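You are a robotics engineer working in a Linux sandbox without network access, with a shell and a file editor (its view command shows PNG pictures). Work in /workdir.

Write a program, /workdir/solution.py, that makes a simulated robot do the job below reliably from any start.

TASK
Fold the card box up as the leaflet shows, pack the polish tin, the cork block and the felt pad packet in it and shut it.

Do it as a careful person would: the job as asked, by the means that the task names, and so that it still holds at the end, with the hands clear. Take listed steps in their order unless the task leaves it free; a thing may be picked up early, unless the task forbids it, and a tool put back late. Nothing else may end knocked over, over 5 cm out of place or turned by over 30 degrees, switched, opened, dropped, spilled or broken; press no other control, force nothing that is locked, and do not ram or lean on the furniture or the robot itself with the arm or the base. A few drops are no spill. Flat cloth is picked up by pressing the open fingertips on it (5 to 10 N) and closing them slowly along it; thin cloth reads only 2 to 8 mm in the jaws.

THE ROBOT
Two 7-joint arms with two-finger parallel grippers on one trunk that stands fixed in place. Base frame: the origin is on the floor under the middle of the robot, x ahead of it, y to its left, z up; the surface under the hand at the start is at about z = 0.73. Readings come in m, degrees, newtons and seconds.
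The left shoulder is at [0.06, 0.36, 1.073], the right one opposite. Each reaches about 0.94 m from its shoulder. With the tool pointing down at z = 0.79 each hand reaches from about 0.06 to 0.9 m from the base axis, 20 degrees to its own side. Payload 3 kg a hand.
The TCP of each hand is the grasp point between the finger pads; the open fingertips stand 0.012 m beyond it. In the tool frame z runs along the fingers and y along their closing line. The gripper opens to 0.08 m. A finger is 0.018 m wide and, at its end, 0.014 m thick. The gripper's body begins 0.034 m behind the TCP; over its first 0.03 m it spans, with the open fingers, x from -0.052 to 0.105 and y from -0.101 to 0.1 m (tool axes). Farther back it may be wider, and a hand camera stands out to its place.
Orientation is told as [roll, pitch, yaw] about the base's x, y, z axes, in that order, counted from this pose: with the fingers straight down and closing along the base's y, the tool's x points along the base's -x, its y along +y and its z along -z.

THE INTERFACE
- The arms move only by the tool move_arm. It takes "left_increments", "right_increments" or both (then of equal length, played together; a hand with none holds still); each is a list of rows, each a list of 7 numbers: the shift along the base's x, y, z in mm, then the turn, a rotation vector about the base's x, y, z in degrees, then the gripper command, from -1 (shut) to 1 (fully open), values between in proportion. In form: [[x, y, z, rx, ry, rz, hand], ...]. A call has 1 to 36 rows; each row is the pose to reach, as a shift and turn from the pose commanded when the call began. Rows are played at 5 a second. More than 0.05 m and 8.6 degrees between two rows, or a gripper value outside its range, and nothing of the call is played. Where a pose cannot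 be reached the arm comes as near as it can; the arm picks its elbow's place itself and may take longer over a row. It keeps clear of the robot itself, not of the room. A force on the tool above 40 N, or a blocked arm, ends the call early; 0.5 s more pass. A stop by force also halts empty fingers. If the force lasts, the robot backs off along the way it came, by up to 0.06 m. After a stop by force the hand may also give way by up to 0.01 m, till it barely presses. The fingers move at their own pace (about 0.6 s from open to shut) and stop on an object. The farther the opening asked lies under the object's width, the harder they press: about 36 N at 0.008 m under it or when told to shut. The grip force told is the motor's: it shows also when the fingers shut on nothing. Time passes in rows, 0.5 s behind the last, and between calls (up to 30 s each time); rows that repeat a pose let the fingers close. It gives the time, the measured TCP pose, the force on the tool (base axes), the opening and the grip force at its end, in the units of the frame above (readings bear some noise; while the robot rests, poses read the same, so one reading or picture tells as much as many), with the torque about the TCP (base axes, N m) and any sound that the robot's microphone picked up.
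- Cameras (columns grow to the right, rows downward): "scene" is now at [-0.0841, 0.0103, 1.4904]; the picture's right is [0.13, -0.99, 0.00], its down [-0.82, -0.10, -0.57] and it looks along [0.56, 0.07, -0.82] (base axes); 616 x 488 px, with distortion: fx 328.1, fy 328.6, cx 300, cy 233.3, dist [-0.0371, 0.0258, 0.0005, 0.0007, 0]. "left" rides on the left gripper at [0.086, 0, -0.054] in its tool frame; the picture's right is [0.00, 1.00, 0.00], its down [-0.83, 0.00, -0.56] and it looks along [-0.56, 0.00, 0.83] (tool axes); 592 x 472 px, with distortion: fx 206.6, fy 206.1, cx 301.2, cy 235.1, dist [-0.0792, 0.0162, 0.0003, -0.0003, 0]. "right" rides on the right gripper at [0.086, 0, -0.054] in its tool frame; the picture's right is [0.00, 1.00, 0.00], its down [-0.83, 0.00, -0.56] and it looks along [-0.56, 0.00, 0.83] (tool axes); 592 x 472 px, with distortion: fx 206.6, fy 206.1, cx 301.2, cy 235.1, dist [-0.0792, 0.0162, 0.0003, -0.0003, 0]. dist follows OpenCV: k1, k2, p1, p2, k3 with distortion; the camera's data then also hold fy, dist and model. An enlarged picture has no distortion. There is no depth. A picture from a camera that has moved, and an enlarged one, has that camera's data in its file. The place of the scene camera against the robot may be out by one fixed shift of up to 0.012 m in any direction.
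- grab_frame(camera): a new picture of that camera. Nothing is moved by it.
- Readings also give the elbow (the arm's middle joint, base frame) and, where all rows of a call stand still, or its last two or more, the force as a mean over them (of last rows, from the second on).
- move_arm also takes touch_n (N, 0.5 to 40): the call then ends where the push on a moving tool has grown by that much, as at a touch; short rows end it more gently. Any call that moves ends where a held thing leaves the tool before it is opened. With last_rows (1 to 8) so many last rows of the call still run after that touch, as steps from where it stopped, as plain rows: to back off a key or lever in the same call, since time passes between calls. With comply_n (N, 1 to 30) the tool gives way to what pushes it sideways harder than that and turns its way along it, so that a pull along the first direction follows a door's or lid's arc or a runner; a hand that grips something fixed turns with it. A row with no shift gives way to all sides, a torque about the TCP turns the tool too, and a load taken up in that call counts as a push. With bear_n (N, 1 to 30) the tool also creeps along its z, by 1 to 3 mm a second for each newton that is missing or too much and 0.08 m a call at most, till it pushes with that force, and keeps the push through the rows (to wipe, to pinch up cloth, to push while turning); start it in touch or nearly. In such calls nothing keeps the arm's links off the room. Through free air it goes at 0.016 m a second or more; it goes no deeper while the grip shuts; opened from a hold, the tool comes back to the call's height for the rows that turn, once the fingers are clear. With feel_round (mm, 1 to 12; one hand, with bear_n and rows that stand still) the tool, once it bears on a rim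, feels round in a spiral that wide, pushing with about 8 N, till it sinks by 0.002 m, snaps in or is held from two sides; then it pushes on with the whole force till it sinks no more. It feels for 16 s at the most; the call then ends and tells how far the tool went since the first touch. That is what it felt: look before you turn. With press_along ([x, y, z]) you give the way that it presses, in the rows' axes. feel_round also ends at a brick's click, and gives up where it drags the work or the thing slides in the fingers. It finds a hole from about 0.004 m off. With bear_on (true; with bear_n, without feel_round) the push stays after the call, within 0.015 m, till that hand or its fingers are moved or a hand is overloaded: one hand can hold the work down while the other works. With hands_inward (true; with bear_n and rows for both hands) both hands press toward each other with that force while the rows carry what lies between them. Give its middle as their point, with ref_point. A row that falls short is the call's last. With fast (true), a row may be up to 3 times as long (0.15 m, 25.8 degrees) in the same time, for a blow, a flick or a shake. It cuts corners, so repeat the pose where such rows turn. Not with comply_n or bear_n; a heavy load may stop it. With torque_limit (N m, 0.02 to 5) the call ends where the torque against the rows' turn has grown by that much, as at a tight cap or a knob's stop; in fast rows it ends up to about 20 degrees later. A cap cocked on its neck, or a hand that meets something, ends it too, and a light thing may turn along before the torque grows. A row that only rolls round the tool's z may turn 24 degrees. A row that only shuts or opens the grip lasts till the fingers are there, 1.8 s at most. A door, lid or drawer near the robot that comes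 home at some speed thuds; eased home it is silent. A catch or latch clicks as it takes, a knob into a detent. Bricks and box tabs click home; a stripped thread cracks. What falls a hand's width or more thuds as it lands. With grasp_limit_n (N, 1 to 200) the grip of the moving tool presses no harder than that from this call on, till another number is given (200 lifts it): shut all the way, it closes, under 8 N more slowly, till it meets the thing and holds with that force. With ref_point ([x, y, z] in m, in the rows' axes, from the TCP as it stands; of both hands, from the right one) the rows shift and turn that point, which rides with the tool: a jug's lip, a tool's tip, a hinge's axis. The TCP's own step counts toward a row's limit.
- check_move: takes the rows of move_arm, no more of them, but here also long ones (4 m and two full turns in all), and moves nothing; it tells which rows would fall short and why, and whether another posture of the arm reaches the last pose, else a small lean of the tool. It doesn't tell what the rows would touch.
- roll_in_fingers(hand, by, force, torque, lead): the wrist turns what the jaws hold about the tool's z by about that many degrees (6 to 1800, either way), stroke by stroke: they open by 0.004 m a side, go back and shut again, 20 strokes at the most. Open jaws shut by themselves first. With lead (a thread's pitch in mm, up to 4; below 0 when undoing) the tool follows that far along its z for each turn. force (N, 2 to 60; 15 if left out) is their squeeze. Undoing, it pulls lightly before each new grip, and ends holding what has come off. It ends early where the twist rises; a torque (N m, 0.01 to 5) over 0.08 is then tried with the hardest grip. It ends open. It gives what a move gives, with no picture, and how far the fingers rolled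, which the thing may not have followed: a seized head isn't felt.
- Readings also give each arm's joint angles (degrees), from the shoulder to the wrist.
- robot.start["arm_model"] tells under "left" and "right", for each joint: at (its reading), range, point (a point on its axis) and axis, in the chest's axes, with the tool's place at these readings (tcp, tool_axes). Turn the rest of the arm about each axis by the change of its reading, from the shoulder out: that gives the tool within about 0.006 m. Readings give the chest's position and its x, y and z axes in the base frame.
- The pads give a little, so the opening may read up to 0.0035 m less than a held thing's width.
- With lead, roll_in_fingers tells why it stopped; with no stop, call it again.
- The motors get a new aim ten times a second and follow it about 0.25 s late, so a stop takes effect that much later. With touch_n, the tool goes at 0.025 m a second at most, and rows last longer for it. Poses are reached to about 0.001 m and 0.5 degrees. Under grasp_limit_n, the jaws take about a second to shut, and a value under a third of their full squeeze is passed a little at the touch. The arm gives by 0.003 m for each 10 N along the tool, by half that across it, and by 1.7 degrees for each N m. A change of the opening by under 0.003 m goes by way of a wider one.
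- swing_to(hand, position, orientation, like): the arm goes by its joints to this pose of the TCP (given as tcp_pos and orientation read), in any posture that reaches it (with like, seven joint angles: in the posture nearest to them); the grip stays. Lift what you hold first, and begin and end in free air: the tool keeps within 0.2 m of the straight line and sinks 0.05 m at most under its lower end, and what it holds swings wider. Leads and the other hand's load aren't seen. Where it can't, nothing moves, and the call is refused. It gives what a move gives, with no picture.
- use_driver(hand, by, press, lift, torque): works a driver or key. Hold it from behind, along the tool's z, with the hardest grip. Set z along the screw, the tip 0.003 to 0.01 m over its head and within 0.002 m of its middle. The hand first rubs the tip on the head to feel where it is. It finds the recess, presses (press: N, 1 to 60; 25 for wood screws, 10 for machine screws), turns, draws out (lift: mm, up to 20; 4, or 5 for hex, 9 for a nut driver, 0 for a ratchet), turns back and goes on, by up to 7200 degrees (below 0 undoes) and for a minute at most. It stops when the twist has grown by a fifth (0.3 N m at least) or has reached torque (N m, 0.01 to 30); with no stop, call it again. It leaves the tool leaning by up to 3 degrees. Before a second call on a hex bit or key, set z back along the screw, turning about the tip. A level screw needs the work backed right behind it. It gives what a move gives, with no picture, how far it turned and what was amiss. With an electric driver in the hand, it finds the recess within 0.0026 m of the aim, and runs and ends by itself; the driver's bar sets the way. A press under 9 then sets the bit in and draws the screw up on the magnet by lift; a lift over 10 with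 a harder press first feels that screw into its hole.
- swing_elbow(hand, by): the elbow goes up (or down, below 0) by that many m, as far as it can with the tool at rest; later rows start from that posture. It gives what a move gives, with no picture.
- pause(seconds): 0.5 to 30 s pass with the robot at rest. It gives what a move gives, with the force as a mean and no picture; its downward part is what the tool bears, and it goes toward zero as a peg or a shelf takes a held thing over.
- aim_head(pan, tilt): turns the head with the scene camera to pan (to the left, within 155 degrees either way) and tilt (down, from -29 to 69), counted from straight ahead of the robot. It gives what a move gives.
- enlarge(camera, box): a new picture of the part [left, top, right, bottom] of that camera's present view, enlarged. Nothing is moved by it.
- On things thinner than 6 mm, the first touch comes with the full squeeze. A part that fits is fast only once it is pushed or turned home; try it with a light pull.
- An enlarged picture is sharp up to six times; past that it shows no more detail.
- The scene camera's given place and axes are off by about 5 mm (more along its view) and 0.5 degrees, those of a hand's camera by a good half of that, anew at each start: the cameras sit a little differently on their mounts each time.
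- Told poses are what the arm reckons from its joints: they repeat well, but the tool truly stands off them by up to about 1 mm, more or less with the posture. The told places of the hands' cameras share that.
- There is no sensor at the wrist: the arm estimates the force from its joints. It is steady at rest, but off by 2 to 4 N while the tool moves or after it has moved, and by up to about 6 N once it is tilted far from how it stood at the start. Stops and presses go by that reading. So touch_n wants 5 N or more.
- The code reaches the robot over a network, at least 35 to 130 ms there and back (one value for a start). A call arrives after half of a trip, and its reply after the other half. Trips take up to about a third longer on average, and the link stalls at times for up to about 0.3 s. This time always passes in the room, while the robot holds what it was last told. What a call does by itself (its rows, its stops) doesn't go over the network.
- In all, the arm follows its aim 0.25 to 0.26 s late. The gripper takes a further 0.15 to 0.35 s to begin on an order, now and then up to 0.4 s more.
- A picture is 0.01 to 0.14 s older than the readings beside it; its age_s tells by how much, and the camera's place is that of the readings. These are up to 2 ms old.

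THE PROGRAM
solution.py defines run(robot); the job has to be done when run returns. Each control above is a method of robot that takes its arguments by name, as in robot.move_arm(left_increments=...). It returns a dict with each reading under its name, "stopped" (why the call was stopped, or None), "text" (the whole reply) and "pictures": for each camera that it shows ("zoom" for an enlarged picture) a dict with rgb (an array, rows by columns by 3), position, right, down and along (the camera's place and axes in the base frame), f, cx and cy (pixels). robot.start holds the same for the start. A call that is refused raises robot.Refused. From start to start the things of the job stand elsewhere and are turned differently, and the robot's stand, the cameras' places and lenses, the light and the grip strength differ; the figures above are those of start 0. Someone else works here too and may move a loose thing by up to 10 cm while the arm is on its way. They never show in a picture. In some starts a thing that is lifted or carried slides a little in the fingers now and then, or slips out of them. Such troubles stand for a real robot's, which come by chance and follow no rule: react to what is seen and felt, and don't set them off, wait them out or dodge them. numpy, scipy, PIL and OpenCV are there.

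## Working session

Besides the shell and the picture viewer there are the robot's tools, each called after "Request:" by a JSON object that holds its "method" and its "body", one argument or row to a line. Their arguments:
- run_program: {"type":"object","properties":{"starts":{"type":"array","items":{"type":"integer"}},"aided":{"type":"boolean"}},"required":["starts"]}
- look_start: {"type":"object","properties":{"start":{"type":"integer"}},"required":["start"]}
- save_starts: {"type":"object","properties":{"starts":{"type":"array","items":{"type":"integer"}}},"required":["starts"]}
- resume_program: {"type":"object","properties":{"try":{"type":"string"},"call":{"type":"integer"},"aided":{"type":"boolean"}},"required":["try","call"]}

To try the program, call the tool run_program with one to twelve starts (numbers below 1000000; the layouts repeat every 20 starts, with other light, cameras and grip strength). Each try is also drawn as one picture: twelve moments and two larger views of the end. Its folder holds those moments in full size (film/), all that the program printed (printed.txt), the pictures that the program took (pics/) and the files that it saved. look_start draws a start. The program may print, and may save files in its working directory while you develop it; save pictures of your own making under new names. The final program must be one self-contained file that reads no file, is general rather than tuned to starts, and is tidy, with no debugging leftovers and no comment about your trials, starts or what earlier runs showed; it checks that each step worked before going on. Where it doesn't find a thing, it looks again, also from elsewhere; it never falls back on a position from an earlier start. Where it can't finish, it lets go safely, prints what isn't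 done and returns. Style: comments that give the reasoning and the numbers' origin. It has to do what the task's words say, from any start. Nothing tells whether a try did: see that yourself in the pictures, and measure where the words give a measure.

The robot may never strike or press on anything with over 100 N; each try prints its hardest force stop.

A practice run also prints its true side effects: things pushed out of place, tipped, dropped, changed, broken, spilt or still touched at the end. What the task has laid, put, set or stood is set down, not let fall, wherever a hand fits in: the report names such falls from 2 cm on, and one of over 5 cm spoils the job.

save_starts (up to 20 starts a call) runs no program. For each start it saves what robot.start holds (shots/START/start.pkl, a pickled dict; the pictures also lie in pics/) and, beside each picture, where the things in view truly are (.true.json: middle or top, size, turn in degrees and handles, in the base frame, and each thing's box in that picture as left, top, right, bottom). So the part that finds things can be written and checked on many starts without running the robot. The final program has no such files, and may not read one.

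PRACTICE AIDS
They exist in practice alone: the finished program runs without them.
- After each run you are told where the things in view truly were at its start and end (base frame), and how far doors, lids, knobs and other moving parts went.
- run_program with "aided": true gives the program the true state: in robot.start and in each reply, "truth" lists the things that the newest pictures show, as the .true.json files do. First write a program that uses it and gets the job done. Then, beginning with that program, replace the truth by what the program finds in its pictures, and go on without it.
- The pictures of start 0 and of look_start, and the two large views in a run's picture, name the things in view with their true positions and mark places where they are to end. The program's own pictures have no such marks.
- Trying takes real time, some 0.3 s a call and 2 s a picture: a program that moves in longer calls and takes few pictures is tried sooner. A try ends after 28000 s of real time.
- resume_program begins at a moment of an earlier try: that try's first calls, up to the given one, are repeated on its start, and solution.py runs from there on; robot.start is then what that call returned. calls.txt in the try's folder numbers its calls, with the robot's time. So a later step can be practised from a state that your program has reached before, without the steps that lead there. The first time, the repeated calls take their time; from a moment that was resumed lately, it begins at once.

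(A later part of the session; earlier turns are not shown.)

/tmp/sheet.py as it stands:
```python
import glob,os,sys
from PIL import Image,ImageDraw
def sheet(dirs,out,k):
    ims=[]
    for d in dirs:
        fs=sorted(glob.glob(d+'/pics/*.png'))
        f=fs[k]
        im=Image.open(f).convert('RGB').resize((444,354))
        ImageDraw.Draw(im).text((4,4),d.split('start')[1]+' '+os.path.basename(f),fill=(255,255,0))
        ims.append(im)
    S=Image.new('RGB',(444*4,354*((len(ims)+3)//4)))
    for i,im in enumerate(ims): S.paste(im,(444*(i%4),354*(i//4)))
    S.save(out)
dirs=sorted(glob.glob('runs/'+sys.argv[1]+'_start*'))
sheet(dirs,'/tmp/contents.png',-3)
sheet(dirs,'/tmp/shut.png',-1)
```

```bash
cd /workdir; grep -n -i -E "open\(|imwrite|imread|pickle|truth|debug|TODO|\btrial|\bstarts?\b|earlier run|np\.save|np\.load|import " solution.py; sed -n 1,140p solution.py
```

```text
10:import contextlib
11:import itertools
12:import re
14:import cv2
15:import numpy as np
16:from scipy.ndimage import gaussian_filter
17:from scipy.signal import fftconvolve
18:from scipy.spatial import cKDTree
19:from scipy.spatial.transform import Rotation
142:    def __init__(self, name, start):
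143:        model = start['arm_model'][name]
144:        chest, axes = 1000 * np.array(start['chest position']), np.array(start['chest axes'])
206:        self.arm = Arm(name, bot.robot.start)
322:        self.robot, self.reply = robot, robot.start
353:                start, tool, opening = rows[hand][-1]
355:                legs.append((start, end - start, tool, rotation_between(tool, end_tool),
359:            for hand, (start, shift, tool, rotation, opening) in zip(paths, legs):
360:                rows[hand] += [(start + part * shift, turn(part * rotation) @ tool, opening)
1288:        start, (position, tool), width = hand.frame, hand.aim, hand.width
1292:        end = Frame(last.x, last.y, start.yaw + (last.yaw - yaw_of(tool) - start.yaw + 180) % 360 - 180)
1293:        paths = [self.low_path(thing, grasp, [start, *route[:-1], end], obstacles) for route in routes]
1373:            start = tool(heading, lean, flip)
1375:            elbow = swivel(hand, position, start)
1383:        hand.swing((position + 160 * Z, start), elbow)
1384:        hand.go((position + 100 * Z, start, opening), *[(position - 55 * start[:, 2], start)] * 3)
1386:        if hand.go((position, start), step=5, touch_n=8):
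1390:        hand.go((position + 70 * Z, start), (home + 80 * Z, ends[0]), (home + 30 * Z, ends[0]), carry=True)
1410:        start, leaflet = self.box.frame, cKDTree(self.leaflet[self.leaflet[:, 2] < TABLE_Z + 10])
1411:        outline = start.from_base(self.box.place(RIM_PANEL, RIM_POINT))
1412:        least = min(12, self.gap(leaflet, start.to_base(outline)) - 2)
1413:        first, last = vec(start.x, start.y, start.yaw), vec(goal.x, goal.y, goal.yaw)
1417:            path = [Frame(*pose, start.mirror) for pose in
1472:        start = self.box.frame
1478:            return {hand: [(start.from_base(frame.to_base(on_tips(tool, spot + z * Z))),
1479:                            start.axes.T @ frame.axes @ tool, 0) for frame in frames]
1482:        self.bot.move(poses([start], 60))
1483:        self.bot.move(poses([start], 14))
1486:        beyond = goal.moved(*0.15 * vec(goal.x - start.x, goal.y - start.y, goal.yaw - start.yaw))
1488:        self.bot.move(poses([start, *path], -0.5), step=10)    # 3.5 mm into the card: 7 N
1925:            (u, v), start = self.free_spot(thing), frame.from_base(thing.frame.origin)
1927:            ways = [[(u, v)], [(160, start[1]), (160, 60), (u, v)]]
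"""Fold a flat card blank into a box, pack three things in it and shut it.

Lengths are in mm, angles in degrees and forces in N. Folding is written in the box's own
frame: the origin is on the table under the middle of the base, v points to the lid, u
across it away from the robot, z up. If the lid lies to the right, that frame is a mirror
image and the hands swap their parts.

Every step looks with the hand cameras, acts, looks again and is repeated if it did not take.
"""
import contextlib
import itertools
import re

import cv2
import numpy as np
from scipy.ndimage import gaussian_filter
from scipy.signal import fftconvolve
from scipy.spatial import cKDTree
from scipy.spatial.transform import Rotation


class Trouble(Exception):
    """A move or a step went wrong; the step may be tried again."""


class GiveUp(Exception):
    """The job cannot be finished."""


# ---------------------------------------------------------------------------- geometry

TABLE_Z = 730.0                  # as given; each hand feels its own exact figure later
U, V, Z = np.eye(3)
DOWN = np.diag([-1.0, 1, -1])    # the tool's axes at roll = pitch = yaw = 0


def sin(angle):
    return np.sin(np.radians(angle))


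def cos(angle):
    return np.cos(np.radians(angle))


def vec(*numbers):
    return np.array(numbers, float)


def turn(rotation_vector):
    return cv2.Rodrigues(np.radians(np.asarray(rotation_vector, float)))[0]


def rotation_between(first, second):
    return Rotation.from_matrix(second @ first.T).as_rotvec(degrees=True)


def yaw_of(tool):
    return np.degrees(np.arctan2(-tool[0, 1], tool[1, 1]))


def attitude(yaw=0, lean=0):
    """Tool axes: turned about the vertical by yaw, then its top leaning toward +v."""
    return turn(-lean * U) @ turn(yaw * Z) @ DOWN


class Frame:
    """A frame on the table, with u turned by yaw from the base's x; mirror = -1 flips v."""

    def __init__(self, x=0, y=0, yaw=0, mirror=1):
        self.x, self.y, self.yaw, self.mirror = x, y, yaw, mirror
        self.origin = vec(x, y, TABLE_Z)
        self.flip = np.diag([1.0, mirror, 1])
        self.axes = turn(yaw * Z) @ self.flip

    def to_base(self, points):
        return np.asarray(points) @ self.axes.T + self.origin

    def from_base(self, points):
        return (np.asarray(points) - self.origin) @ self.axes

    def moved(self, dx, dy, dyaw):
        return Frame(self.x + dx, self.y + dy, self.yaw + dyaw, self.mirror)


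ROOM = Frame()


# ---------------------------------------------------------------------------- the robot

TIP = 12.3         # how far the fingertips stand beyond the TCP
TIP_CORNERS = np.array([[x, y, TIP] for x in (-9, 9) for y in (-14, 14)])    # fingers shut
STIFFNESS = 3.3    # N/mm: the arm gives 3 mm to 10 N
OPEN = 80


def skin(xs, ys, zs, spacing=7):
    """Points on the faces of a block."""
    grid = np.stack(np.meshgrid(*[np.linspace(a, b, int((b - a) / spacing) + 2)
                                  for a, b in (xs, ys, zs)], indexing='ij'), -1)
    outside = np.ones(grid.shape[:3], bool)
    outside[1:-1, 1:-1, 1:-1] = False
    return grid[outside]


def hand_shape():
    """One finger and the rest of the hand as points in tool axes (given sizes and pictures)."""
    root = skin((-10.5, 10.5), (0, 26), (-36, -6))
    root[:, 1] *= np.interp(root[:, 2], [-24, -6], [1, 14 / 26])
    palm = skin((-31, 31), (-102, 102), (-112, -36), 9)
    palm[:, 0] *= np.interp(palm[:, 2], [-112, -60, -36], [1, 0.9, 0.7])
    camera = skin((-16, 16), (-16, 16), (-16, 16)) @ turn(34 * V) + [88, 0, -68]
    wrist = [[47 * cos(a), 47 * sin(a), z] for a in range(0, 360, 15) for z in range(-300, -110, 15)]
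    return (np.vstack([skin((-9, 9), (0, 14), (-6, TIP)), root]),
            np.vstack([palm, camera, wrist, skin((30, 80), (-6, 6), (-105, -75)),
                       skin((-52, -30), (-16, 16), (-86, -44))]))


FINGER, HAND_BODY = hand_shape()


def on_tips(tool, point, toward=None):
    """The TCP position that puts the shut fingers' lowest edge at point.

    Of that edge, the middle counts, or the foremost part in the direction toward.
    """
    corners = TIP_CORNERS @ tool.T
    lowest = corners[corners[:, 2] < corners[:, 2].min() + 1.5]
    spot = vec(*lowest.mean(0)[:2], corners[:, 2].min())
    if toward is not None:
        spot += toward * ((lowest @ toward).max() - spot @ toward)
    return point - spot


def hand_points(position, axes, opening):
    finger = FINGER + opening / 2 * V
    return np.vstack([finger, finger * [1, -1, 1], HAND_BODY]) @ axes.T + position


class Arm:
    """Kinematics and rough shape of one arm, in the base frame."""
```

```bash
cd /workdir; cmp solution.py runs/056_start131/solution.py && cmp solution.py runs/055_start112/solution.py && echo same; python3 /tmp/sheet.py 056; for d in runs/055_start* runs/056_start*; do echo "== $d: $(tr '\n' '|' < $d/printed.txt)"; done; head -5 runs/056_start123/calls.txt
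```

```text
same
== runs/055_start112: The box is folded, packed and shut.|
== runs/055_start113: The box is folded, packed and shut.|
== runs/055_start114: The box is folded, packed and shut.|
== runs/055_start115: Moving the felt pad packet: stopped in row 33 (left hand): the held thing left the tool; the commanded pose is now the measured one|The box is folded, packed and shut.|
== runs/055_start116: The box is folded, packed and shut.|
== runs/055_start117: Moving the cork block: stopped in row 9 (right hand): the held thing left the tool; the commanded pose is now the measured one|The box is folded, packed and shut.|
== runs/055_start118: The box is folded, packed and shut.|
== runs/055_start119: The box is folded, packed and shut.|
== runs/055_start120: The box is folded, packed and shut.|
== runs/055_start121: The box is folded, packed and shut.|
== runs/055_start122: The box is folded, packed and shut.|
== runs/055_start124: The box is folded, packed and shut.|
== runs/056_start123: The box is folded, packed and shut.|
== runs/056_start125: The box is folded, packed and shut.|
== runs/056_start126: The box is folded, packed and shut.|
== runs/056_start127: The box is folded, packed and shut.|
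== runs/056_start128: The box is folded, packed and shut.|
== runs/056_start129: The box is folded, packed and shut.|
== runs/056_start130: The box is folded, packed and shut.|
== runs/056_start131: The box is folded, packed and shut.|
1 1.5 s swing_to
2 3.6 s swing_to
3 3.8 s grab_frame
4 3.9 s grab_frame
5 5.6 s swing_to
```

View /tmp/contents.png

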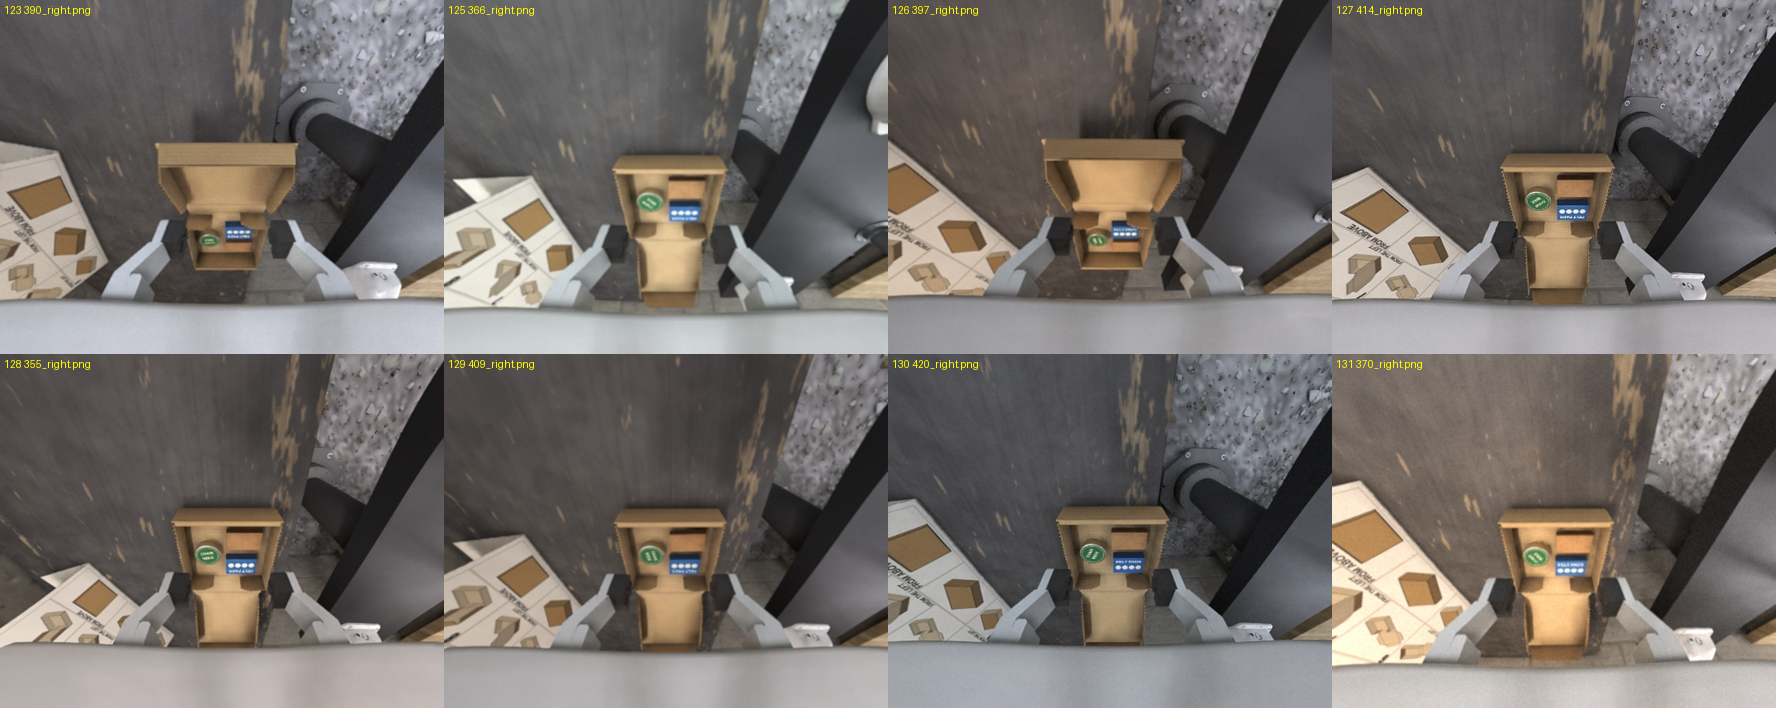

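View /tmp/shut.png

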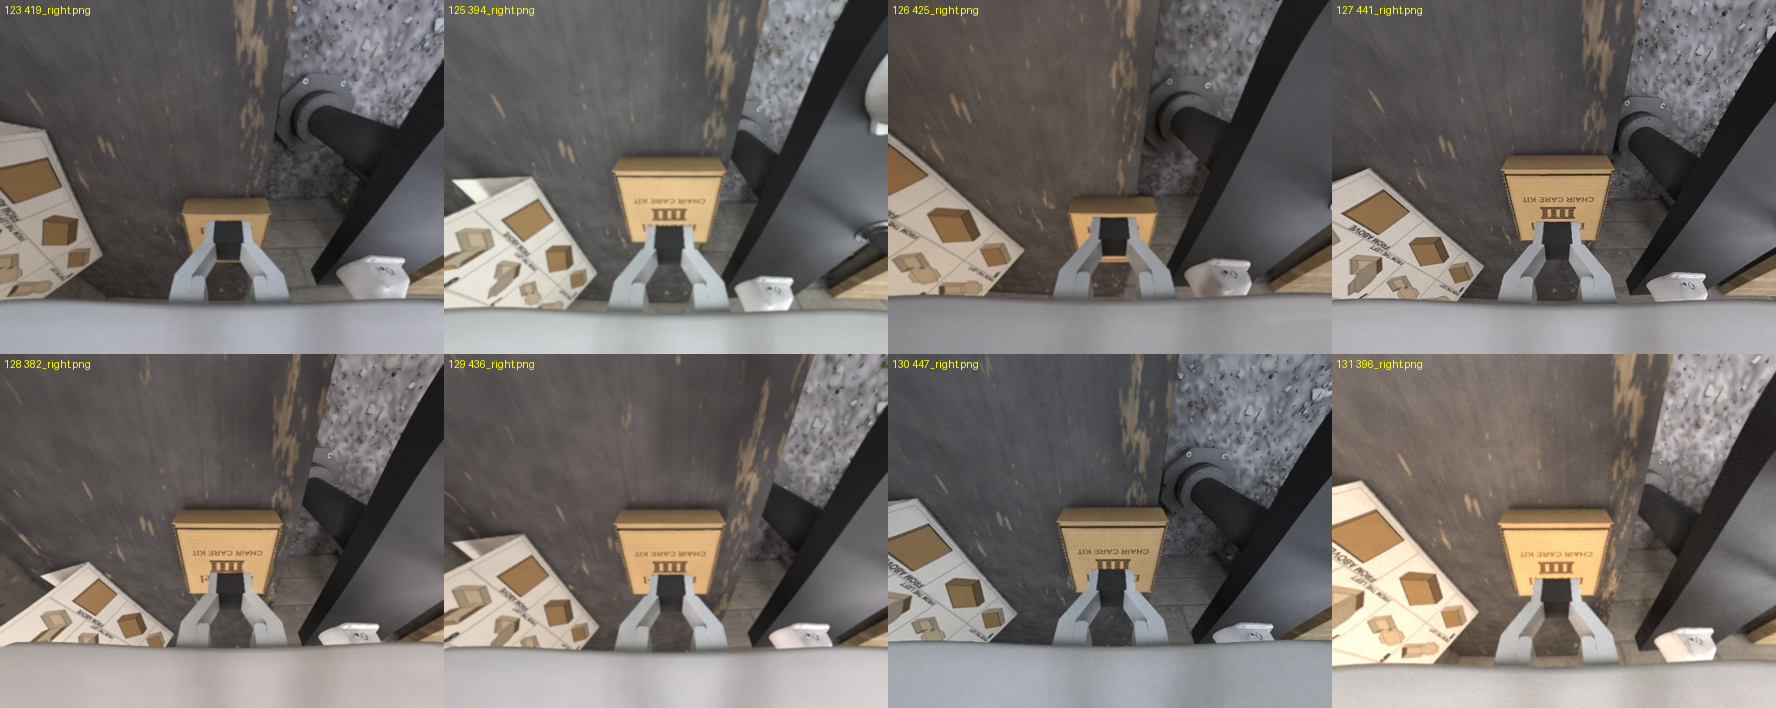

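```bash
cd /workdir; python3 - <<'E'
import glob
from PIL import Image, ImageDraw
S=Image.new('RGB',(1500,500))
for i,d in enumerate(['runs/055_start121','runs/056_start123','runs/056_start126']):
    f=sorted(glob.glob(d+'/pics/*.png'))[-4]
    im=Image.open(f).convert('RGB').crop((180,150,420,390)).resize((500,500),Image.LANCZOS)
    ImageDraw.Draw(im).text((4,4),f,fill=(255,255,0))
    S.paste(im,(500*i,0))
S.save('/tmp/mirror.png')
E
```

```text
(no output)
```

View /tmp/mirror.png

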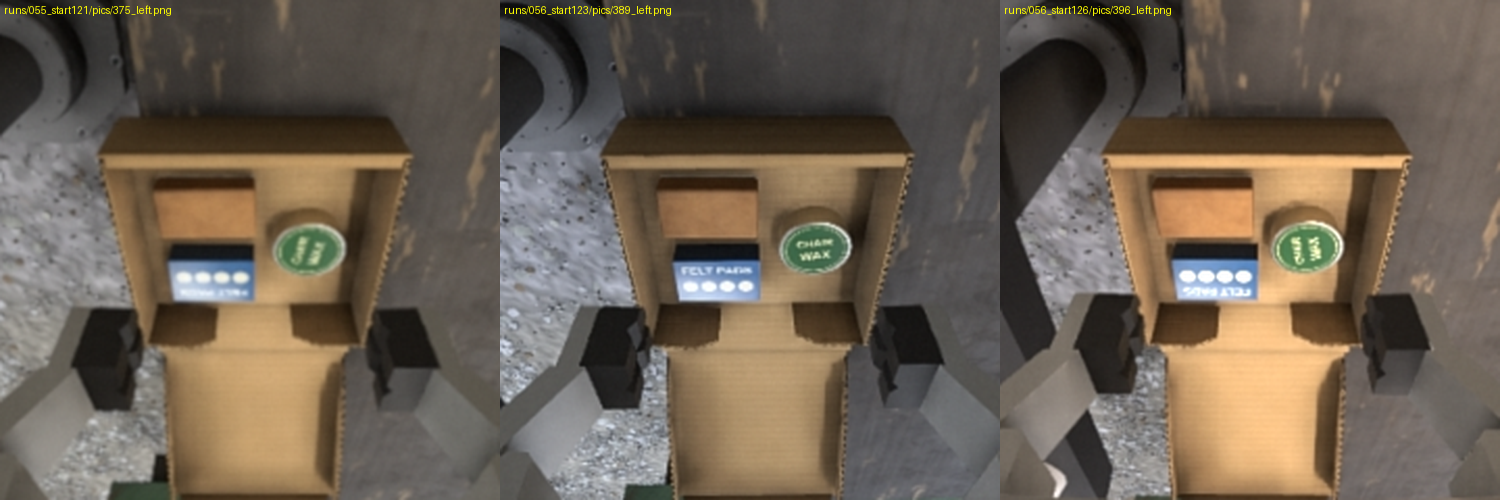

